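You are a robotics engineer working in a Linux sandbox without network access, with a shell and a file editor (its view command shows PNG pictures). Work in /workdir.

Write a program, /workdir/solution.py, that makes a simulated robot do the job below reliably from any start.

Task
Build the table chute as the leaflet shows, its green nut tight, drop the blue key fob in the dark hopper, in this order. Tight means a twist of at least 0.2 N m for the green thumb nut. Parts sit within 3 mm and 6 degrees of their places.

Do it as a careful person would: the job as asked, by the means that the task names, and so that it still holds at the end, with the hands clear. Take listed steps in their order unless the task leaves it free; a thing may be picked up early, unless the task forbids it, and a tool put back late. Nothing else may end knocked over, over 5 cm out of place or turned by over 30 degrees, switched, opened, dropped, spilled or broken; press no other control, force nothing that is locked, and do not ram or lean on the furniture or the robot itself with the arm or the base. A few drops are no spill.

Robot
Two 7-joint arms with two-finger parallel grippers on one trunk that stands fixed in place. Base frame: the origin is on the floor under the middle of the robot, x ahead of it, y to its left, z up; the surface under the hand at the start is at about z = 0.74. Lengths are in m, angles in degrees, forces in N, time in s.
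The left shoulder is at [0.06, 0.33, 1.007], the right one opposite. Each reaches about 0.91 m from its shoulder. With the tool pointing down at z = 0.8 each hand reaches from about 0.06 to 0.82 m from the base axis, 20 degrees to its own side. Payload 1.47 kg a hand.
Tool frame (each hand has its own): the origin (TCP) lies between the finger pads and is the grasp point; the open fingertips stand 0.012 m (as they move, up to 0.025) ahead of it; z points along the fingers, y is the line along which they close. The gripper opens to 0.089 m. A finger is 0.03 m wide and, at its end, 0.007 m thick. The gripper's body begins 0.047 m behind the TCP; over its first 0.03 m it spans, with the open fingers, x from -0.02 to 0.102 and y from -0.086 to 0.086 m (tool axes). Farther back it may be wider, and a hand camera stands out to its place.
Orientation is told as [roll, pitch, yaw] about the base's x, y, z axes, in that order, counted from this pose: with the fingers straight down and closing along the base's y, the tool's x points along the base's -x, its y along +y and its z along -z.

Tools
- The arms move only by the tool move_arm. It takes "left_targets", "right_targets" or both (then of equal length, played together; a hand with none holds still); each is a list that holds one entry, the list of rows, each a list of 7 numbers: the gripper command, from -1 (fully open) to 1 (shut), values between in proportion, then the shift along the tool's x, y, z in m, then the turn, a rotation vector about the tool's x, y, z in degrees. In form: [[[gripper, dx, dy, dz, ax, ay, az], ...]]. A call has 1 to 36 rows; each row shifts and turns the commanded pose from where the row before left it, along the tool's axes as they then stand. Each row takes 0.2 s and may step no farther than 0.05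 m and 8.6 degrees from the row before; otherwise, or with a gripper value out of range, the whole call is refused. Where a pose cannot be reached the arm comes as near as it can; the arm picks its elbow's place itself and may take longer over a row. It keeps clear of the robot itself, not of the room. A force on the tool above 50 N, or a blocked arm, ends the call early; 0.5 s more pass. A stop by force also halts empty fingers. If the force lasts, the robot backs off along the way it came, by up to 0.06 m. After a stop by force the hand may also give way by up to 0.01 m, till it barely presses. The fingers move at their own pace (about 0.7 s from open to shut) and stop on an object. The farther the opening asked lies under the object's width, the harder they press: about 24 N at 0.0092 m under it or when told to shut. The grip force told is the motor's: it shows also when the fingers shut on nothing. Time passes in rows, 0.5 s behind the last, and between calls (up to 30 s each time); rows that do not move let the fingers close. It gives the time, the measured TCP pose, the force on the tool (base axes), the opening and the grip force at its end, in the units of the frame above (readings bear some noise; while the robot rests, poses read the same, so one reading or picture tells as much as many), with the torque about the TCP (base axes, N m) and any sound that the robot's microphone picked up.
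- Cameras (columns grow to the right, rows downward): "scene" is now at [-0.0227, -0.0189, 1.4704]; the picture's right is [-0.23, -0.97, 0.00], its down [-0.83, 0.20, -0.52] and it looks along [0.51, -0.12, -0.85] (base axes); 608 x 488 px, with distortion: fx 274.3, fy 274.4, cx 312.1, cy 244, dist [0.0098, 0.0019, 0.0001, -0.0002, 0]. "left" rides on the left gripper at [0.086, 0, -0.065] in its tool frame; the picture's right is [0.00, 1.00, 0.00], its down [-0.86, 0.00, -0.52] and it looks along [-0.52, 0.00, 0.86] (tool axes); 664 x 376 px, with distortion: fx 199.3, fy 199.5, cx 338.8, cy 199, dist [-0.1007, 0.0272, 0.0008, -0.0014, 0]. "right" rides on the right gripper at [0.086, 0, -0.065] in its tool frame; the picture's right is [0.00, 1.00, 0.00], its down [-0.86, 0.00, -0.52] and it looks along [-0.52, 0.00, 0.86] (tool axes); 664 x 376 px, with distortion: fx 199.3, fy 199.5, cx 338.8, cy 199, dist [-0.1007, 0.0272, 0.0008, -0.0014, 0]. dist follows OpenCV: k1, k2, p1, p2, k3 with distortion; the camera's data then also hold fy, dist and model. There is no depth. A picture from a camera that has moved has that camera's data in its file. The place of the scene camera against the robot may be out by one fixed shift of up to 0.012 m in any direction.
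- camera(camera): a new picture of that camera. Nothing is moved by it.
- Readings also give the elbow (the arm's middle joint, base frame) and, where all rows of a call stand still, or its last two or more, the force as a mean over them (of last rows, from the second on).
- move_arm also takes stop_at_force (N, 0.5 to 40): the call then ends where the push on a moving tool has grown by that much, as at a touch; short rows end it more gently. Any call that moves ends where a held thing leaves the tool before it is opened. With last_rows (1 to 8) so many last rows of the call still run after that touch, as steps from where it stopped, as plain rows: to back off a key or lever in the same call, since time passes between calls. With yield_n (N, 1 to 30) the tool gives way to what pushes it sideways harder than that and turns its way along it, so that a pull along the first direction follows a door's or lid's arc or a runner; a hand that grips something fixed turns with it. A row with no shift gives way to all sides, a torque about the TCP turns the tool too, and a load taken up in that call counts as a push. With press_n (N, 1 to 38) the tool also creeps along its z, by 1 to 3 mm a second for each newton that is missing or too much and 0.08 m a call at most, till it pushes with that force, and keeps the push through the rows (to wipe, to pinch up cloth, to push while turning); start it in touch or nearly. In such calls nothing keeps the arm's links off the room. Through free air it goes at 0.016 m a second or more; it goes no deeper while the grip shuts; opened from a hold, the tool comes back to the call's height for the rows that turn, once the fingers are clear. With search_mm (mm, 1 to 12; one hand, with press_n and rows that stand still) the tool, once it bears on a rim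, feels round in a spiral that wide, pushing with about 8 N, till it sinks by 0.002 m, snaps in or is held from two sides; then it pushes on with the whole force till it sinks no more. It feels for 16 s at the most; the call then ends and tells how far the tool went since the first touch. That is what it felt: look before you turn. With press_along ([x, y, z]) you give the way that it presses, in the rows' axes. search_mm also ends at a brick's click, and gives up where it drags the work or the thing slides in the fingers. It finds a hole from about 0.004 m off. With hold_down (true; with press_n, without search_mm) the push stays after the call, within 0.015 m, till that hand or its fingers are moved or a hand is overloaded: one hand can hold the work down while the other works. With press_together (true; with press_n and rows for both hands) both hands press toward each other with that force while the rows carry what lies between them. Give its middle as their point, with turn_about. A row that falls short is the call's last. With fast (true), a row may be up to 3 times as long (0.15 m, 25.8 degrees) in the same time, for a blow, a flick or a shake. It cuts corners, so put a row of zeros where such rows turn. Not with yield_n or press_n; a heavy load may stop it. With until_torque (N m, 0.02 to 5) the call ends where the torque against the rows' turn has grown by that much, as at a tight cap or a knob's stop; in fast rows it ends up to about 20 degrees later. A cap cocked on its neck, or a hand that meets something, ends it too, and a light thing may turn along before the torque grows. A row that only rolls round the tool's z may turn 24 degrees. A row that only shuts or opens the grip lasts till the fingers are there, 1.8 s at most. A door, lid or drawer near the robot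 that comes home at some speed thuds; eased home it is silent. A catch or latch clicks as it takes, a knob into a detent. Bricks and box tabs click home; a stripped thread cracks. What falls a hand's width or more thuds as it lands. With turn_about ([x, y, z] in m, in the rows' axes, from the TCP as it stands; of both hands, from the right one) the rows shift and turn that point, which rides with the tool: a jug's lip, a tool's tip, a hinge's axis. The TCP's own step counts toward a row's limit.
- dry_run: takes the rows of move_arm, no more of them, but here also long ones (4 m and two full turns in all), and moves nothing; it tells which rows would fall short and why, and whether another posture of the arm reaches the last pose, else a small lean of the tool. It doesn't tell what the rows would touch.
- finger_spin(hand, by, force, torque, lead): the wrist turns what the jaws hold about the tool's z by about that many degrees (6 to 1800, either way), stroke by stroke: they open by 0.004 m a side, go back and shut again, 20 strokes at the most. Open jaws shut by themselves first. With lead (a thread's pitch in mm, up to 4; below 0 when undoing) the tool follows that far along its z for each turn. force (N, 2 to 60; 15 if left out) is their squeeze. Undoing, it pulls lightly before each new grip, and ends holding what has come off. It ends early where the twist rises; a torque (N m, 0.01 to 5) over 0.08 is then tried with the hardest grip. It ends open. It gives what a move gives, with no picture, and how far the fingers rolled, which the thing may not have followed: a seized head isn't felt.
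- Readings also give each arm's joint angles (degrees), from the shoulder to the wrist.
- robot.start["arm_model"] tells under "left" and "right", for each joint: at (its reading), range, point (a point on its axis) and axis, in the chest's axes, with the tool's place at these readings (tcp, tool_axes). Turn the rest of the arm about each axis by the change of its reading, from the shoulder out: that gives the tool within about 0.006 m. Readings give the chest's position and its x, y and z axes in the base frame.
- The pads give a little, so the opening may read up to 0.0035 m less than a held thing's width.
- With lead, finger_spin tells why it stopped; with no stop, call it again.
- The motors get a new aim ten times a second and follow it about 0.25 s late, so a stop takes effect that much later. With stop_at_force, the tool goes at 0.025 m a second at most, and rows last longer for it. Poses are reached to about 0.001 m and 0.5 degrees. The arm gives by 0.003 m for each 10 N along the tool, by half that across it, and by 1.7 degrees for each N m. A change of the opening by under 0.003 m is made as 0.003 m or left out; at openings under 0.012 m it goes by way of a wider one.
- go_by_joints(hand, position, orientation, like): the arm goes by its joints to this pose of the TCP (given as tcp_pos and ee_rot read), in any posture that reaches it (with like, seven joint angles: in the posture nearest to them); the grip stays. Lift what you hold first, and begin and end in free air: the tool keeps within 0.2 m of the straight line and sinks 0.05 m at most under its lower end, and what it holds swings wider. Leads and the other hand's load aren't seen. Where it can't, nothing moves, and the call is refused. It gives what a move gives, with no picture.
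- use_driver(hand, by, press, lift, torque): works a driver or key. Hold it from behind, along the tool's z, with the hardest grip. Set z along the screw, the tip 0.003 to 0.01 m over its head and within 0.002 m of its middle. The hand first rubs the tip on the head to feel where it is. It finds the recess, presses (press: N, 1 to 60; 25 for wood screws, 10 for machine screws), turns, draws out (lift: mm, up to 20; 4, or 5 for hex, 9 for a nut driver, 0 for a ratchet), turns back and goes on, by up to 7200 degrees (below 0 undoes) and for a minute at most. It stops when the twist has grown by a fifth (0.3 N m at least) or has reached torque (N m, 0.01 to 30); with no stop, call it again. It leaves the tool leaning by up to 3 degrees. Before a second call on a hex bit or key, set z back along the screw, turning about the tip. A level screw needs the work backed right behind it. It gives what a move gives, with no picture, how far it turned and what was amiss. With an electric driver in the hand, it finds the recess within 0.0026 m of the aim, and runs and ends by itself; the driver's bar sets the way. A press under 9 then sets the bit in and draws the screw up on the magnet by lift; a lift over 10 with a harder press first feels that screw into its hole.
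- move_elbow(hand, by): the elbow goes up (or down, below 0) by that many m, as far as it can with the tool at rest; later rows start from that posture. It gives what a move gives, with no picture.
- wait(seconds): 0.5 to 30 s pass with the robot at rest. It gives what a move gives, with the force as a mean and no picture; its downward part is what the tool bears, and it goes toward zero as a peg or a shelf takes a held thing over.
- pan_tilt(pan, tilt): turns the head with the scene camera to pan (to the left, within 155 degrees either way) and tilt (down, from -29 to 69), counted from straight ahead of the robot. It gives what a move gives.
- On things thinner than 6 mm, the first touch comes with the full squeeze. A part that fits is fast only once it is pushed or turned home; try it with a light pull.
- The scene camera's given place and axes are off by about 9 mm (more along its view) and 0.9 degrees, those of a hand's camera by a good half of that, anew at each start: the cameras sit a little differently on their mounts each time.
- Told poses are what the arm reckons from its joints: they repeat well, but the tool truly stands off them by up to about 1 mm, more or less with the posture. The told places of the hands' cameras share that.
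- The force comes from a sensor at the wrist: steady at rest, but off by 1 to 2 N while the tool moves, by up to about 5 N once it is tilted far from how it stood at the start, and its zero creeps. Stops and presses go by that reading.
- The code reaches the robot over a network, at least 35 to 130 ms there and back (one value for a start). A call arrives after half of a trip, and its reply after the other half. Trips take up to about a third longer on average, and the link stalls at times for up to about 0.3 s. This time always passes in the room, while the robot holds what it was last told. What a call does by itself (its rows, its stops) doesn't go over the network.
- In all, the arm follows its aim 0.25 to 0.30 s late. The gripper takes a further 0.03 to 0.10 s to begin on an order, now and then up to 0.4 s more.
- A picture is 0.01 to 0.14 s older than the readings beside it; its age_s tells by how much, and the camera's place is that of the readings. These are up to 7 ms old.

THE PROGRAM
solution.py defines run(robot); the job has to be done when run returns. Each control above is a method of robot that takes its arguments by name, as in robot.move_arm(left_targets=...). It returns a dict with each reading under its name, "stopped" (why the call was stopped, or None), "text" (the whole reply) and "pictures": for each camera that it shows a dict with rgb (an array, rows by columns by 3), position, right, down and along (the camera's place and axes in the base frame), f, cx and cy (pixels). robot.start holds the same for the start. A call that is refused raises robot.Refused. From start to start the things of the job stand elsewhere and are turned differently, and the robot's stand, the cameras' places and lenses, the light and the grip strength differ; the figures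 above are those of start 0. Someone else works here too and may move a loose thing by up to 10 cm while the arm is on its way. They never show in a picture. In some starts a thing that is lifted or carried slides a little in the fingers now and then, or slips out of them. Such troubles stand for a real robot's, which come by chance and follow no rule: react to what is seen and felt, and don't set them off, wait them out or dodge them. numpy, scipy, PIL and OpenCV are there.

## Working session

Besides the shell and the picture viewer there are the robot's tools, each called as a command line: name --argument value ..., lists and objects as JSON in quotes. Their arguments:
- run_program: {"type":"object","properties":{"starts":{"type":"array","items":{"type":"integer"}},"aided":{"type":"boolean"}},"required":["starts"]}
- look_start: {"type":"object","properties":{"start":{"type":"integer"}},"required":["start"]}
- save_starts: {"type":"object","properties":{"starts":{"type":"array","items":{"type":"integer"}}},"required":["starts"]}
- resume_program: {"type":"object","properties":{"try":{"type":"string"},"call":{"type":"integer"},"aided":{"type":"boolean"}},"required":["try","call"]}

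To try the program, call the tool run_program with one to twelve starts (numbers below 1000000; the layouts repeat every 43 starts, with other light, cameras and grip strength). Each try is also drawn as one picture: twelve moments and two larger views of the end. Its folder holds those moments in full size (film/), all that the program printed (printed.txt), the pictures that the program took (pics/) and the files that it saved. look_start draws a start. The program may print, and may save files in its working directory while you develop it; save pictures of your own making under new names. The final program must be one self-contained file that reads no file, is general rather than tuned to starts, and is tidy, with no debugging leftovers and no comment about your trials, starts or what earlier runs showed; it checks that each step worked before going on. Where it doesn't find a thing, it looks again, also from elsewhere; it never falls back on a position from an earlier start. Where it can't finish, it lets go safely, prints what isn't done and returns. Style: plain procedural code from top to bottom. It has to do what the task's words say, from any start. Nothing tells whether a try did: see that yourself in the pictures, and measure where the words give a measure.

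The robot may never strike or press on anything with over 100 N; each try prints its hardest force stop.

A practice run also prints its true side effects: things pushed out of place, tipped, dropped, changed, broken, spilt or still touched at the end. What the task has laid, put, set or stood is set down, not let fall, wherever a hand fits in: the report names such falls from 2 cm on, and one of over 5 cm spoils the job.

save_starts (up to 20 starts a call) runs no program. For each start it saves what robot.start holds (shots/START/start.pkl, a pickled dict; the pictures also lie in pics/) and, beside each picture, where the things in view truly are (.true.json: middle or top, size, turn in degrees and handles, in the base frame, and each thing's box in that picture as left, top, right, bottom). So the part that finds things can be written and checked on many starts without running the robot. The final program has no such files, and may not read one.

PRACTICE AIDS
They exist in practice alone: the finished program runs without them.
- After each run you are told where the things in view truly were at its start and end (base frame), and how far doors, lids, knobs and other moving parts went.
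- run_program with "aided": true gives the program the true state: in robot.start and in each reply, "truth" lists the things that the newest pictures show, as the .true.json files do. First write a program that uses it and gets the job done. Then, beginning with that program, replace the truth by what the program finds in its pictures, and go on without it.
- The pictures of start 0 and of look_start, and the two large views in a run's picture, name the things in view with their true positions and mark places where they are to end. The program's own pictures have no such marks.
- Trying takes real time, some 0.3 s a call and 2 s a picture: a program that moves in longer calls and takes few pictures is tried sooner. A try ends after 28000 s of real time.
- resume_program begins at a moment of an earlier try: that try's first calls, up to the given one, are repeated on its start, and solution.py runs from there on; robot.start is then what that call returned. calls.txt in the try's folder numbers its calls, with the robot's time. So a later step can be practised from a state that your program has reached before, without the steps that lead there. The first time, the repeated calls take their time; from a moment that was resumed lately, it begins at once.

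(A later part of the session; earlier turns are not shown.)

```bash
cd /workdir && cat src/g_find.py src/i_route.py
```

```text
# ---------------------------------------------------------------- finding the things

TABLE_Z = 0.74
TABLE = (-0.26, 0.38, -0.50, 0.72)      # where things may lie, counted from the plate
SEEN, SURE = 0.42, 0.55                 # from this support on a thing counts as seen, or as seen for sure
COLOURS = {"full pillar board": "grey", "full print board": "grey", "guard": "orange", "nut": "green", "sign": "green",
           "fob": "blue", "hopper": "dark", "low section": "dark", "medium section": "dark", "high section": "dark"}


def calibrate(views, names, reaches):
    """Fits the cameras' mounts and the places of some standing things to all the views together."""
    size = 12 + 6 * len(names)
    stiffness, drift = np.zeros((size, size)), np.zeros(size)
    for k in range(0, size, 6):
        stiffness[k:k + 6, k:k + 6] = stiffness_of((3, 3, 3), (0.4, 0.4, 0.4)) if k < 12 else STANDING
    drift[:12] = np.concatenate([to_step(MOUNTS[hand]) for hand in HANDS])
    for reach in reaches:
        parts = []
        for view in views:
            for k, name in enumerate(names):
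                offsets, weights, thing, camera = edge_equations(view, MODELS[name], PLACES[name], reach,
                                                                 blockers_for(name))
                slopes, first = np.zeros((len(offsets), size)), 6 * HANDS.index(view["hand"])
                slopes[:, first:first + 6], slopes[:, 12 + 6 * k:18 + 6 * k] = camera, thing
                parts.append((offsets, weights, slopes))
        step = robust_step(*(np.concatenate(column) for column in zip(*parts)), stiffness, drift, reach)
        drift += step
        for k, hand in enumerate(HANDS):
            MOUNTS[hand] = MOUNTS[hand] @ from_step(step[6 * k:6 * k + 6])
        for k, name in enumerate(names):
            PLACES[name] = nudged(MODELS[name], PLACES[name], step[12 + 6 * k:18 + 6 * k])


def find_plate(views):
    tiles = [shift(x, y, TABLE_Z) @ turn("z", yaw) for x in np.arange(0.3, 0.8, 0.12)
             for y in np.arange(-0.6, 0.3, 0.12) for yaw in (-5, 0, 5)]
    model = MODELS["plate"]
    best = sweep(model, tiles, views, 0.06, 0.008, blur=2.0)[0][1]
    best = sweep(model, [best @ turn("z", yaw) for yaw in range(-4, 5, 2)], views, 0.012, 0.003, blur=2.0)[0][1]
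    PLACES["plate"] = fit(model, best, views, STANDING, reaches=(6, 4, 3))


def unexplained(view, colour):
    """The view with all that the known things explain masked out, for a search by colour or (None) by edges."""
    clear = view["clear"].copy()
    for name, pose in PLACES.items():
        model = MODELS[name]
        if not colour:
            for x, y in visible_edges(view, model, pose)[1]:
                cv2.circle(clear, (int(x + 0.5), int(y + 0.5)), 2, 0, -1)
        for piece in np.split(model["corners"], model["cuts"]):
            if name != "dish" and (name != "plate" or colour == "grey" or piece[:, 2].min() > 0):
                piece = carry(inverse(eye_of(view)) @ pose, piece)
                rim = (piece + np.linspace(0, 1, 7)[:, None, None, None] * (piece[:, None] - piece)).reshape(-1, 3)
                if np.sum(rim[:, 2] > 0.03) > 2:
                    cv2.fillConvexPoly(clear, cv2.convexHull(project(view, rim[rim[:, 2] > 0.03]).astype(np.int32)), 0)
    return clear


def table_grid(stride, near):
    """Points that cover the table, and which of them lie close enough to where a thing was."""
    grid = np.mgrid[TABLE[0]:TABLE[1]:stride, TABLE[2]:TABLE[3]:stride, 0:1]
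    floor = carry(PLACES["plate"], grid.reshape(3, -1).T)
    wanted = np.full(len(floor), True) if near is None else np.linalg.norm(floor[:, :2] - near[:2], axis=1) < 0.13 + stride
    return floor, grid.shape[1:3], wanted


def coloured_spots(views, colour, size, height, near):
    """The likeliest places for a blob of this colour and size, as (x, y)."""
    floor, shape, wanted = table_grid(0.004, near)
    total, weight = 0, 0.3
    for view in views:
        clear = unexplained(view, colour)
        nearness = np.minimum(1, (0.5 / np.linalg.norm(floor - eye_of(view)[:3, 3], axis=1)) ** 3)
        for share in (0.3, 0.7):
            pixels = pixels_of(view, floor + share * height * UP)
            counts = nearness * look_up(clear, pixels)
            total, weight = total + counts * look_up(colour_map(view, colour), pixels), weight + counts
    votes = (total / weight).reshape(shape)
    votes = np.subtract(*(cv2.GaussianBlur(votes, (0, 0), share * size / 0.004) for share in (0.3, 0.7)))
    votes[[0, -1]], votes[:, [0, -1]] = 1, 1
    peaks = np.flatnonzero(((votes >= cv2.dilate(votes, np.ones((7, 7)))) & (votes > 0.02) & (votes < 1)).ravel() & wanted)
    peaks = peaks[np.argsort(-votes.ravel()[peaks])][:6]
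    return floor[[peak for peak in peaks if votes.flat[peak] > 0.3 * votes.flat[peaks[0]]], :2]


def nearest_views(views, point, count=5):
    """The views that show a point from closest."""
    round_it = point + box(-1, 1, -1, 1, -1, 1) * 0.015
    showing = [view for view in views if look_up(view["clear"], pixels_of(view, round_it)).sum() > 1]
    return sorted(showing, key=lambda view: np.linalg.norm(eye_of(view)[:3, 3] - point))[:count]


def set_at(name, pose, spot):
    """A pose on level ground, moved to bring the thing's middle over a spot of the table or the plate."""
    probe = carry(inverse(PLACES["plate"]), np.array([[*spot[:2], TABLE_Z + 0.004]]))
    floor = TABLE_Z + PLATE_TOP * MM * (depth_in(MODELS["plate"], probe)[0] < 0)
    return shift(*(spot[:2] - carry(pose, MODELS[name]["middle"])[:2]), floor) @ pose


def middle_of(name, pose=None):
    return carry(PLACES[name] if pose is None else pose, MODELS[name]["middle"])


def overlaps(model, pose, others, depth):
    return any(depth_in(other, carry(inverse(other_pose) @ pose, model["points"])).min() < -depth
               for other, other_pose in others)


def settle(name, pose, views, reaches=(5, 3, 2, 2)):
    """Fits a thing that stands level, or that leans if the views clearly say so; gives (support, pose)."""
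    model, blockers = MODELS[name], blockers_for(name)
    views = nearest_views(views, middle_of(name, pose))
    if not views:
        return 0.0, pose
    level = fit(model, pose, views, STANDING, blockers, reaches)
    results = [(support(model, level, views, blockers), level)]
    if name in ("guard", "dish"):
        leaning = fit(model, level, views, LOOSE, blockers, reaches[:2] + reaches)
        results.append((support(model, leaning, views, blockers) - 0.02, leaning))
    return max(results, key=lambda entry: entry[0])


def sightings(name, views, stance, near):
    """Places where the thing may be in this stance, as (support, pose)."""
    model, blockers, colour = MODELS[name], blockers_for(name), COLOURS.get(name)
    size = np.ptp(carry(stance, model["corners"]), axis=0)
    yaws = np.arange(0, 360, 6 if size.max() > 0.17 else 10) if colour else np.arange(0, 90 if size[2] > size[0] else 180, 10)
    turned = [turn("z", yaw) @ stance for yaw in ([0] if name in ("nut", "dish") else yaws)]
    if colour:
        spots, span = coloured_spots(views, colour, size[:2].mean(), size[2], near), max(0.35 * size[:2].max(), 0.009)
    else:
        floor, _, wanted = table_grid(0.08, near)
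        bare = [dict(view, maps={1.2: edge_field(view, 1.2) * unexplained(view, None)[..., None]}) for view in views]
        tiles = [sweep(model, [set_at(name, pose, spot) for pose in turned[::2]], nearest_views(bare, spot),
                       0.04, 0.004, blur=1.2, samples=60)[0] for spot in floor[wanted] + (0.04, 0.04, 0)]
        spots, span = [middle_of(name, pose)[:2] for _, pose in sorted(tiles, key=lambda entry: -entry[0])[:10]], 0.008
    found = []
    for spot in spots:
        rough = sweep(model, [set_at(name, pose, spot) for pose in turned], nearest_views(views, np.r_[spot, TABLE_Z]),
                      span, max(span / 9, 0.002), blockers, 1.5 if colour else 1.0)
        found += [(*settle(name, pose, views), pose) for _, pose in rough[:2]]
    found = [entry for entry in found if name == "dish" or not overlaps(model, entry[1], blockers, 0.005)]
    if found and colour and name != "nut":
        pose = max(found, key=lambda entry: entry[0])[2]
        middle = pose[:3, 3] if name == "hopper" else middle_of(name, pose)
        found += [settle(name, shift(*middle) @ turn("z", yaw) @ shift(*-middle) @ pose, views) for yaw in (90, 180, 270)]
    return [entry[:2] for entry in found]


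def find(name, views, near=None):
    """Looks for a thing in the views, in one stance after the other, and notes its place if it is there."""
    PLACES.pop(name, None)
    rivals = [other for other in PILLAR_UNDER if name in PILLAR_UNDER and other != name and other not in PLACES]
    best, place = SEEN, None
    for stance in STANCES[name]:
        for backing, pose in sorted(sightings(name, views, stance, near), key=lambda entry: -entry[0]):
            if backing > best and all(settle(other, pose, views)[0] < backing for other in rivals):
                best, place = backing, pose
        if best > SURE and name != "guard":
            break
    if place is not None:
        PLACES[name] = place
    return place is not None


def find_leaflet(views):
    tiles = [PLACES["plate"] @ shift(0.3, y) @ turn("z", yaw) for y in (-0.16, 0, 0.16) for yaw in range(-21, 22, 3)]
    best = sweep(MODELS["leaflet"], tiles, views, 0.08, 0.008, blur=2.0)[0][1]
    PLACES["leaflet"] = fit(MODELS["leaflet"], best, views, STANDING, reaches=(6, 4, 3, 2))


def find_everything(views):
    """Notes the places of all the things that the views show, and how the cameras sit on their mounts."""
    find_plate(views)
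    calibrate(views, ["plate"], (6, 5, 4, 3, 2))
    find_leaflet(views)
    for board, racked in RACKED.items():
        if find("full " + board, views):
            PLACES[board] = PLACES.pop("full " + board)
            for name, x in racked.items():
                backing, pose = settle(name, PLACES[board] @ shift(x * MM, 0, BOARD_TOP * MM), views, (2,))
                if backing > 0.35:
                    PLACES[name] = pose
    for name in ("guard", "nut", "hopper", "high section", "medium section", "low section", "dish", "sign", "fob",
                 "tall pillar", "medium pillar", "short pillar"):
        if name not in PLACES:
            find(name, views)
    calibrate(views, [name for name in PLACES if name not in ("dish", "guard", "leaflet")], (3, 2, 2))


# ---------------------------------------------------------------- routes through free air

MARGIN = 0.02


def held_pose(tool):
    return tool @ inverse(HELD["hold"])


def room_at(hand, tool, joints):
    """How far the arm, its hand and what it holds are from the table and all things."""
    solids = [(hand_model(width_of(hand)), tool)] + ([(BODIES[HELD["name"]], held_pose(tool))] if HELD else [])
    return min([room_for(model, pose, enough=MARGIN) for model, pose in solids] + [forearm_room(hand, joints)])


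def ladder(hand, tool, joints):
    """Poses that lead up and away from a pose step by step, each with its joint angles."""
    rungs, room = [(tool, joints)], room_at(hand, tool, joints)
    while len(rungs) < 11 and tool[2, 3] < 1.22:
        inward = unit((ARMS[hand]["shoulder"] - tool[:3, 3]) * (1, 1, 0))
        options = []
        for rank, way in enumerate((UP, -tool[:3, 2], UP + inward, UP - inward, inward)):
            step = 0.04 * unit(way)
            posture = best_posture(ARMS[hand], shift(*step) @ tool, joints)[0]
            if posture is not None and np.abs(posture - joints).max() < 45:
                rooms = [room_at(hand, shift(*step * share) @ tool, posture) for share in (0.3, 0.65, 1)]
                options.append((min(*rooms, room + MM, 0.008) - rank * 0.1 * MM, rooms[-1], step, posture))
                if min(rooms) >= min(room, 0.008):
                    break
        least, reached, step, posture = max(options, key=lambda entry: entry[0], default=(-np.inf,) * 4)
        if least < min(room - MM, 0.003):
            break
        tool, joints, room = shift(*step) @ tool, posture, reached
        rungs.append((tool, joints))
    return rungs


def swing_is_clear(hand, start, end):
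    """Whether the arm keeps its margin, and the tool near the straight line, on the way between two postures."""
    path = np.linspace(start, end, int(np.abs(end - start).max() / 2.5) + 2)
    tools = arm_poses(ARMS[hand], path)[0]
    places = tools[:, :3, 3]
    line = np.linspace(places[0], places[-1], 30)
    if (places[:, 2].min() < min(places[0, 2], places[-1, 2]) - 0.04
            or np.linalg.norm(places[:, None] - line, axis=2).min(axis=1).max() > 0.17):
        return False
    coarse_first = sorted(range(len(path)), key=lambda k: (k not in (0, len(path) - 1), k % 5))
    return all(room_at(hand, tools[k], path[k]) >= MARGIN for k in coarse_first)


def swings_between(hand, start, end, detour):
    """Clear swings from one posture to another as (pose, joints), straight or by way of a high pose; else None."""
    arm = ARMS[hand]
    last = (arm_poses(arm, end)[0][0], end)
    if not detour:
        return [last] if swing_is_clear(hand, start, end) else None
    halfway = (start + end) / 2
    for height in (1.1, 1.2, 1.28):
        tool = arm_poses(arm, halfway)[0][0]
        tool = within_reach(hand, raised(tool, max(height - tool[2, 3], 0)))
        joints = best_posture(arm, tool, halfway)[0]
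        if joints is not None and swing_is_clear(hand, start, joints) and swing_is_clear(hand, joints, end):
            return [(tool, joints), last]
    return None


def within_reach(hand, tool):
    """The pose, drawn level toward the middle of the arm's reach till the arm gets there with ease."""
    for _ in range(40):
        if best_posture(ARMS[hand], tool)[1] < 5:
            break
        tool = shift(*0.02 * unit(np.array([0.4, SIDE[hand] * 0.3, tool[2, 3]]) - tool[:3, 3])) @ tool
    return tool


def route_to(hand, target):
    """The lowest clear route as (poses to climb through, swings, poses to sink through), or None."""
    joints = best_posture(ARMS[hand], target)[0]
    if joints is None:
        return None
    out, back = ladder(hand, tool_of(hand), joints_of(hand)), ladder(hand, target, joints)
    free_out, free_back = ([k for k, rung in enumerate(rungs) if room_at(hand, *rung) >= MARGIN] for rungs in (out, back))
    pairs = sorted(((i, j) for i in free_out for j in free_back), key=lambda pair: pair[0] ** 2 + pair[1] ** 2)
    for detour in (False, True):
        for i, j in pairs[::-1][:12] if detour else pairs:
            swings = swings_between(hand, out[i][1], back[j][1], detour)
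            if swings:
                return ([pose for pose, _ in out[1:i + 1]], swings[:-1] + [back[j]], [pose for pose, _ in back[:j][::-1]])
    return None


def travel(robot, hand, target):
    """Brings the tool to the target through free air; tells whether it got there unstopped."""
    distance, angle = apart(tool_of(hand), target)
    if distance < 0.012 and angle < 8:
        return glide(robot, hand, target)
    route = route_to(hand, target)
    if route is None:
        return False
    climb, swings, sink = route
    return (glide(robot, hand, *climb) and all(swing(robot, hand, *stage) for stage in swings)
            and glide(robot, hand, *sink))


def park(robot, hand):
    """Puts a hand up and aside, turned as it needs the least motion."""
    spots = [fingers_down(0.27, SIDE[hand] * 0.55, 1.13, yaw) for yaw in range(0, 360, 30)]
    spots.sort(key=lambda spot: best_posture(ARMS[hand], spot, joints_of(hand))[1])
    return any(travel(robot, hand, spot) for spot in spots[:3])


def use(robot, hand):
    """Makes this hand the busy one; tells whether the other is out of its way."""
    if BUSY["hand"] != hand and park(robot, BUSY["hand"]):
        BUSY["hand"] = hand
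    return BUSY["hand"] == hand


# ---------------------------------------------------------------- looking round

def look_round(robot, hand, spot, height, back):
    """Views of a spot on the table from four sides."""
    views = []
    if use(robot, hand):
        set_grip(robot, hand, OPEN)
        bearing = np.degrees(np.arctan2(*(spot - ARMS[hand]["shoulder"])[1::-1]))
        turns = (50, 135, 225, 310) if SIDE[hand] * joints_of(hand)[6] < 0 else (310, 225, 135, 50)
        for degrees in turns:
            tool = fingers_down(*spot[:2], height, bearing + SIDE[hand] * degrees) @ shift(x=back)
            while room_for(hand_model(OPEN), within_reach(hand, tool)) < MARGIN and tool[2, 3] < 1.15:
                tool = raised(tool, 0.03)
            if travel(robot, hand, within_reach(hand, tool)):
                views.append(look(robot, hand))
    return views


def survey(robot):
    """Views of the whole table, each half by the hand on its side."""
    views = []
    for hand in sorted(HANDS, key=lambda hand: hand != BUSY["hand"]):
        spot = carry(PLACES["plate"], np.array([0.03, 0.075 + SIDE[hand] * 0.225, 0]))
        views += look_round(robot, hand, spot, 1.08, 0.10)
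    return views
```

```bash
cd /workdir && cat src/h_plan.py
```

```text
# ---------------------------------------------------------------- where the parts belong, and how they are held

ORDER = ("short pillar", "medium pillar", "tall pillar", "low section", "medium section", "high section",
         "hopper", "nut", "guard", "sign", "fob")
SOCKET_DEPTH, SOCKET_BACK = 14.0, 7.5    # a section's socket: how deep it is, and how far uphill of the middle
STAND_OFF, LIFT = 0.08, 0.04        # a hand looks from so far behind its grip, and lifts by so much
HOVER = 0.012                       # a held part is looked at so high over the mouth of its seat
PITCH, NUT_OPENING = 0.001, 34.0


def seat_of(name):
    """A part's place on the plate, and how far it goes in (m)."""
    if name in SOCKET_Y:
        x, y, z, yaw, depth = 0, SOCKET_Y[name], PLATE_TOP, 0, 18
    elif name in PILLAR_UNDER:
        pillar = PILLAR_UNDER[name]
        x, y, yaw, depth = 0, SOCKET_Y[pillar] - SOCKET_BACK, -90, SOCKET_DEPTH
        z = PLATE_TOP + PILLAR_HEIGHT[pillar] - depth
    else:
        x, y, z, yaw, depth = {"hopper": (MAST_X - HOPPER_HOLE, MAST_Y, MAST_TOP, -90, STUD_TOP - MAST_TOP),
                               "nut": (MAST_X, MAST_Y, MAST_TOP + HOPPER_ARM, 0, STUD_TOP - MAST_TOP - HOPPER_ARM),
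                               "guard": (*GUARD_SLOT, PLATE_TOP, 0, 17.5), "sign": (*SIGN_SLOT, PLATE_TOP, -90, 11),
                               "fob": (MAST_X - HOPPER_HOLE, MAST_Y, MAST_TOP + 12, 45, HOPPER_RIM - 12)}[name]
    return shift(x * MM, y * MM, z * MM) @ turn("z", yaw), depth * MM


def likenesses(name):
    """The turns of a part that make no difference to the job."""
    middle = MODELS[name]["middle"]
    if name in SOCKET_Y:
        turns = [turn("z", yaw) @ turn("x", flip) for yaw in range(0, 360, 90) for flip in (0, 180)]
    elif name == "fob":
        turns = [turn("z", yaw) @ turn("x", flip) for yaw in range(0, 360, 45) for flip in (0, 90, 180, 270)]
    else:
        turns = [turn("z", yaw) for yaw in range(0, 360, 15 if name == "nut" else 360)]
    return [shift(*middle) @ pose @ shift(*-middle) for pose in turns]


def homes_of(name):
    return [PLACES["plate"] @ seat_of(name)[0] @ pose for pose in likenesses(name)]


def pinches_of(name):
    """Where a part can be pinched (mm): (closing axis, width, middle of the pinch, reach past it, demerit)."""
    x, y, z = np.eye(3)
    if name in PILLAR_HEIGHT:
        return [(axis, 19.8, (0, 0, height), past, demerit) for axis in (x, y) for height in (13, PILLAR_HEIGHT[name] - 13)
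                for past, demerit in ((11, 0), (2, 2))]
    if name in PILLAR_UNDER:
        top, length = {"low section": (43, 64.8), "medium section": (47, 64.8), "high section": (66, 68)}[name]
        return ([(y, 55.6, (offset, 0, top - max(offset, 0) / 2), 12, abs(offset) / 15) for offset in (0, -12, 12, -21, 21)]
                + [(y, 2.8, (0, side, top + 5), 9, 5) for side in (26.4, -26.4)]
                + [(x, length, (32.4 - length / 2, side, top - 21), 12, 5) for side in (26, -26)])
    return {"hopper": [(x, 32, (0, along, 7), 5.5, abs(along - HOPPER_HOLE) / 12) for along in (HOPPER_HOLE, 72, 62)],
            "nut": [(turn("z", yaw)[:3, 0], 27.2, (0, 0, 8), 3.5, 0) for yaw in range(0, 180, 15)],
            "guard": [(x, 58, (0, 0.454 * (along - 54.2), along), 9, 0) for along in (52, 58, 64, 70, 76)]
                     + [(x, 40.2, (0, 0, along), 7, 1.5) for along in (12, 22, 30)],
            "sign": [(x, 60, (0, across, 26), 9, abs(across) / 12) for across in (0, 6, -6, 10, -10)] + [(y, 4.8, (0, 0, 26), 9, 0)],
            "fob": [(y, 5.6, (0, 0, 13), 6, 0), (z, 18.6, (0, 0, 9.3), 4, 0), (x, 44.6, (0, 0, 12), 5, 2)]}[name]


def tilt_of(tool):
    return np.degrees(np.arccos(np.clip(-tool[2, 2], -1, 1)))


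def pad_contact(name, hold, width):
    """The area (mm2) in which the lesser pad touches the part."""
    patch = np.mgrid[-14:15:2, 0:1, fingertip(width) - 35:fingertip(width) - 1:2].reshape(3, -1).T
    return min(4 * np.sum(depth_in(MODELS[name], carry(hold, (patch + (0, side * (width / 2 - 0.8), 0)) * MM)) < 0)
               for side in (1, -1))


def grips_for(name, pose):
    """The ways to hold a thing that lies at this pose. A grip's hold is the tool's pose in the thing's frame."""
    floor = max(carry(pose, MODELS[name]["corners"])[:, 2].min(), TABLE_Z)
    grips = []
    for across, width, middle, past, demerit in pinches_of(name):
        if abs(pose[2, :3] @ across) > 0.35:
            continue
        first = -UP if abs(across[2]) < 0.5 else np.array([1.0, 0, 0])
        tips = box(-15.5, 15.5, -width / 2 - 7, width / 2 + 7, fingertip(width), fingertip(width)) * MM
        for angle in np.radians(np.arange(0, 360, 10)):
            along = first * np.cos(angle) + np.cross(across, first) * np.sin(angle)
            tool = pose @ pose_of((middle + along * (past - fingertip(width))) * MM,
                                  np.c_[np.cross(across, along), across, along])
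            if tilt_of(tool) > 72:
                continue
            sunk = floor + 1.5 * MM - carry(tool, tips)[:, 2].min()
            if sunk > 0 and abs(tool[2, 0]) > 0.1:
                tool = tool @ shift(x=np.clip(sunk / tool[2, 0], -8 * MM, 8 * MM))
                sunk = floor + 1.5 * MM - carry(tool, tips)[:, 2].min()
            for lift in {max(sunk + extra * MM, 0) for extra in ((0, 3, 6.5) if name == "guard" else (0,))}:
                hold = inverse(pose) @ raised(tool, lift)
                area = pad_contact(name, hold, width)
                if area >= 30 and depth_in(hand_model(width + 3), carry(inverse(hold), MODELS[name]["points"])).min() > 0:
                    grips += [{"name": name, "hold": hold @ turn("z", roll), "width": width, "cost": demerit + 120 / area}
                              for roll in (0, 180)]
    return grips


# ---------------------------------------------------------------- room and reach

def gap_between(model, pose, other, other_pose, enough):
    """The distance between two solids, or enough if it is more than that."""
    gap = enough
    for a, b, to_b in ((model, other, inverse(other_pose) @ pose), (other, model, inverse(pose) @ other_pose)):
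        if np.linalg.norm(carry(to_b, a["middle"]) - b["middle"]) < a["radius"] + b["radius"] + enough:
            points = carry(to_b, a["points"])
            points = points[(np.abs(points - b["middle"]) < b["half"] + enough).all(axis=1)]
            if len(points):
                gap = min(gap, depth_in(b, points).min())
    return gap


def room_for(model, pose, skip=(), enough=0.03):
    """How far a solid at this pose is from the table and from all things but those to skip."""
    gaps = [gap_between(model, pose, BODIES[name], place, enough) for name, place in PLACES.items() if name not in skip]
    return min(gaps + [enough] + [carry(pose, model["corners"])[:, 2].min() - TABLE_Z] * ("table" not in skip))


def forearm_room(hand, joints):
    """How far the wrist and the forearm are from the table and all things."""
    _, elbows, wrists = arm_poses(ARMS[hand], joints)
    points = wrists + np.linspace(0, 0.8, 7)[:, None] * (elbows - wrists)
    gaps = [depth_in(BODIES[name], carry(inverse(place), points)).min() for name, place in PLACES.items()]
    return min(gaps + [points[:, 2].min() - TABLE_Z]) - 0.055


def openings(width):
    """The openings (mm) with which a hand may come to a thing of this width or leave it, widest first."""
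    return [min(max(width + extra, 13), OPEN) for extra in (20, 12, 7)]


def reach_cost(hand, tool, ways):
    """What it costs the arm to reach this pose and the ends of the ways that lead to it; inf if it can't."""
    joints, cost = best_posture(ARMS[hand], tool)
    for way in ways:
        if joints is not None:
            cost = max(cost, best_posture(ARMS[hand], shift(*way) @ tool, joints)[1])
    return 0.35 * cost + (tilt_of(tool) / 35) ** 2


def crowding(hand, tool, grip, way, ways_out):
    """What the nearness of other things costs a hand at a grip, as (cost, opening, way out).

    The shut hand has to pass along the way, and the open one along one of the ways out.
    """
    name, shut = grip["name"], hand_model(grip["width"])
    joints = best_posture(ARMS[hand], tool)[0]
    best = (np.inf, None, None)
    if room_for(shut, tool, [name]) < 0.7 * MM or forearm_room(hand, joints) < 0.005:
        return best
    passing = min(room_for(shut, shift(*way * share) @ tool, [name]) for share in (0.15, 0.4, 0.7, 1))
    for k, opening in enumerate(openings(grip["width"])):
        for way_out in ways_out:
            poses = [shift(*way_out * share) @ raised(tool, 0.005) for share in (0, 0.15, 0.35, 0.65, 1)]
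            room = min([passing] + [room_for(hand_model(opening), pose, [name]) for pose in poses])
            if room > 1.5 * MM:
                best = min(best, (0.5 * k + (5 * MM / room) ** 2, opening, way_out), key=lambda entry: entry[0])
            if room > 7 * MM:
                return best
    return best


def ways_back(hand, tool):
    """The straight ways between a grip and the pose from which the hand looks at it."""
    ways = [-STAND_OFF * tool[:3, 2]] + [STAND_OFF * UP] * int(tilt_of(tool) > 5)
    return [way for way in ways if np.isfinite(reach_cost(hand, tool, [way]))]


def stop_cost(hand, grip, pose, rise, known, exact):
    """What it costs to take or leave a thing at this pose, as (cost, opening, way out); by reach alone unless exact."""
    tool = pose @ grip["hold"]
    if tilt_of(tool) > 72:
        return np.inf, None, None
    key = (hand, exact, round(grip["width"]), np.round(tool * 1e4).astype(int).tobytes())
    if key not in known:
        cost = reach_cost(hand, tool, [rise * UP])
        known[key] = (cost, None, None)
        if exact and np.isfinite(cost):
            extra, opening, way = crowding(hand, tool, grip, rise * UP, ways_back(hand, tool))
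            known[key] = (cost + extra, opening, way)
    return known[key]


def about_stud(degrees):
    """The motion of the nut when it is screwed down by so many degrees."""
    stud = PLACES["plate"] @ seat_of("nut")[0]
    return stud @ shift(z=-PITCH * degrees / 360) @ turn("z", -degrees) @ inverse(stud)


def stroke_from(hand, tool):
    """How far (degrees) the hand can screw the nut down from this pose without letting go."""
    joints = best_posture(ARMS[hand], tool)[0]
    for degrees in range(0, 180, 15):
        turned = about_stud(degrees + 15) @ tool
        posture, cost = best_posture(ARMS[hand], turned, joints)
        if (cost > 7 or np.abs(posture - joints).max() > 30 or forearm_room(hand, posture) < 0.005
                or room_for(hand_model(NUT_OPENING), turned, ["nut"]) < 0.0015):
            return degrees
        joints = posture
    return 180


def best_goal(hand, grip, goals, known, limit=np.inf, onward=None):
    """The best of the goals, each a (pose, rise), for a thing in this grip, if it costs less than the limit."""
    best = None
    options = [(stop_cost(hand, grip, goal, rise, known, False)[0], k) for k, (goal, rise) in enumerate(goals)]
    for least, k in sorted(options):
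        if not least < limit:
            break
        goal, rise = goals[k]
        cost, *going = stop_cost(hand, grip, goal, rise, known, True)
        if cost < limit and onward:
            cost += onward(hand, grip, goal)
        if cost < limit:
            best, limit = {**grip, "cost": cost, "hand": hand, "goal": goal, "rise": rise, "going": going}, cost
    return best


def best_move(name, pose, goals, known, onward=None, enough=0.0):
    """The best hand and grip to bring a thing from its pose to one of the goals, or None.

    Onward tells what is still to pay from a goal on. The search ends early at a cost that is low enough.
    """
    best, limit = None, np.inf
    starts = [(grip["cost"] + 0.3 * (hand != BUSY["hand"]), hand, grip) for grip in grips_for(name, pose) for hand in HANDS]
    starts = [(cost + stop_cost(hand, grip, pose, LIFT, known, False)[0], cost, hand, grip) for cost, hand, grip in starts]
    for least, cost, hand, grip in sorted(starts, key=lambda entry: entry[0]):
        if not least < limit or limit < enough:
            break
        taking, *coming = stop_cost(hand, grip, pose, LIFT, known, True)
        move = best_goal(hand, grip, goals, known, limit - cost - taking, onward) if cost + taking < limit else None
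        if move:
            limit = cost + taking + move["cost"]
            best = {**move, "cost": limit, "coming": coming}
    return best


# ---------------------------------------------------------------- choosing the next move

EASY = 8.0      # a move that costs less needs no search for a better way
TABLE_FRONT = -0.22
NUDGE, DISH_WALL = 0.028, 0.063     # how far the dish gives way; how far from its middle shut fingers meet its wall
NUDGED = []     # the dish gives way once at most


def move_home(name, pose, known, enough=0.0):
    """The best move that brings a part from this pose straight to its place, or None."""
    strokes = {}

    def screwing(hand, grip, goal):
        key = (hand, np.round(goal @ grip["hold"] * 1e4).astype(int).tobytes())
        if key not in strokes:
            strokes[key] = stroke_from(hand, goal @ grip["hold"])
        return 180 / strokes[key] if strokes[key] >= 30 else np.inf

    goals = [(home, seat_of(name)[1] + HOVER) for home in homes_of(name)]
    move = best_move(name, pose, goals, known, screwing if name == "nut" else None, enough)
    return move and {**move, "home": True}


def rests_for(name, stances):
    """Goals on the table in these stances, turned all ways, on free spots that are handy for both arms."""
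    model, plate = MODELS[name], PLACES["plate"]
    spots = carry(plate, np.mgrid[-0.19:0.2:0.015, -0.38:0.62:0.02, 0:1].reshape(3, -1).T)
    room = np.min([depth_in(BODIES[other], carry(inverse(place), spots + height * UP))
                   for other, place in PLACES.items() if other != name for height in (0.004, 0.03)], axis=0)
    merit = np.minimum(room, model["radius"] + 0.05) - 0.25 * np.linalg.norm(spots[:, :2] - (0.42, 0), axis=1)
    spots = spots[[k for k in np.argsort(-merit) if room[k] > model["half"].min() + 0.025]]
    goals = []
    for turned in (turn("z", yaw) @ stance for stance in stances for yaw in range(0, 360, 45)):
        chosen = []
        for spot in spots:
            if len(chosen) < 2 and all(np.linalg.norm(spot - other) > 0.15 for other in chosen):
                goal = set_at(name, turned, spot)
                on_table = carry(inverse(plate) @ goal, model["corners"])[:, 0].min() > TABLE_FRONT
                if on_table and room_for(model, goal, [name, "table"]) > 0.02:
                    chosen.append(spot)
                    goals.append((goal, 0.02))
    return goals


def move_by_table(name, known, onward_needed=True):
    """The best move to a rest on the table from which the part can go home, or at least stands better."""
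    costs, usual = {}, STANCES[name][0][2, :3]

    def onward(hand, grip, goal):
        if goal.tobytes() not in costs:
            move = move_home(name, goal, known, EASY / 2)
            turned_up = goal[2, :3] @ usual - PLACES[name][2, :3] @ usual
            costs[goal.tobytes()] = move["cost"] if move else 40 - 5 * turned_up if turned_up > 0.3 else np.inf
        return 3 + costs[goal.tobytes()]

    level = STANCES[name][:2 if name == "guard" else None]
    for stances in (level[:1], level[1:]):
        move = best_move(name, PLACES[name], rests_for(name, stances), known, onward if onward_needed else None, 2 * EASY)
        if move:
            return {**move, "home": False}
    return None


def loose_near(name, places):
    """The other loose things that lie near these places, nearest first."""
    gaps = {other: min(np.linalg.norm((middle_of(other) - place)[:2]) for place in places)
            for other in ORDER + ("dish",) if other in PLACES and other not in BUILT + [name]}
    return sorted((other for other in gaps if gaps[other] < 0.17), key=gaps.get)


def shut_in_by(name):
    """A later part that the hands would hardly get at once this one is home, or None."""
    def taking(other):
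        move = best_move(other, PLACES[other], [(PLACES[other], LIFT)], {}, enough=EASY)
        return move["cost"] if move else np.inf

    place, home = PLACES[name], homes_of(name)[0]
    for other in loose_near(name, [middle_of(name, home)]):
        if other != "dish":
            PLACES[name] = home
            later = taking(other)
            PLACES[name] = place
            if later > EASY and later > taking(other) + 3:
                return other
    return None


def in_the_way(name, cost):
    """The loose thing without which a part could go home for much less than this cost, or None."""
    for other in loose_near(name, [middle_of(name), middle_of(name, homes_of(name)[0])]):
        place = PLACES.pop(other)
        move = move_home(name, PLACES[name], {}, EASY) or cost == np.inf and move_by_table(name, {})
        PLACES[other] = place
        if move and move["cost"] + 6 < cost:
            return other
    return None


def next_move(name):
    """The move that brings a part home or, where that is hard, makes it easier; "dish" if the dish has to give way."""
    other = shut_in_by(name)
    aside = other and move_by_table(other, {}, False)
    if aside:
        return aside
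    known = {}
    move = move_home(name, PLACES[name], known)
    if move is None or move["cost"] > EASY:
        options = [option for option in (move, move_by_table(name, known)) if option]
        move = min(options, key=lambda option: option["cost"], default=None)
        other = in_the_way(name, move["cost"] if move else np.inf)
        if other == "dish" and not NUDGED:
            return "dish"
        aside = other in ORDER and move_by_table(other, {}, False)
    return aside or move
```

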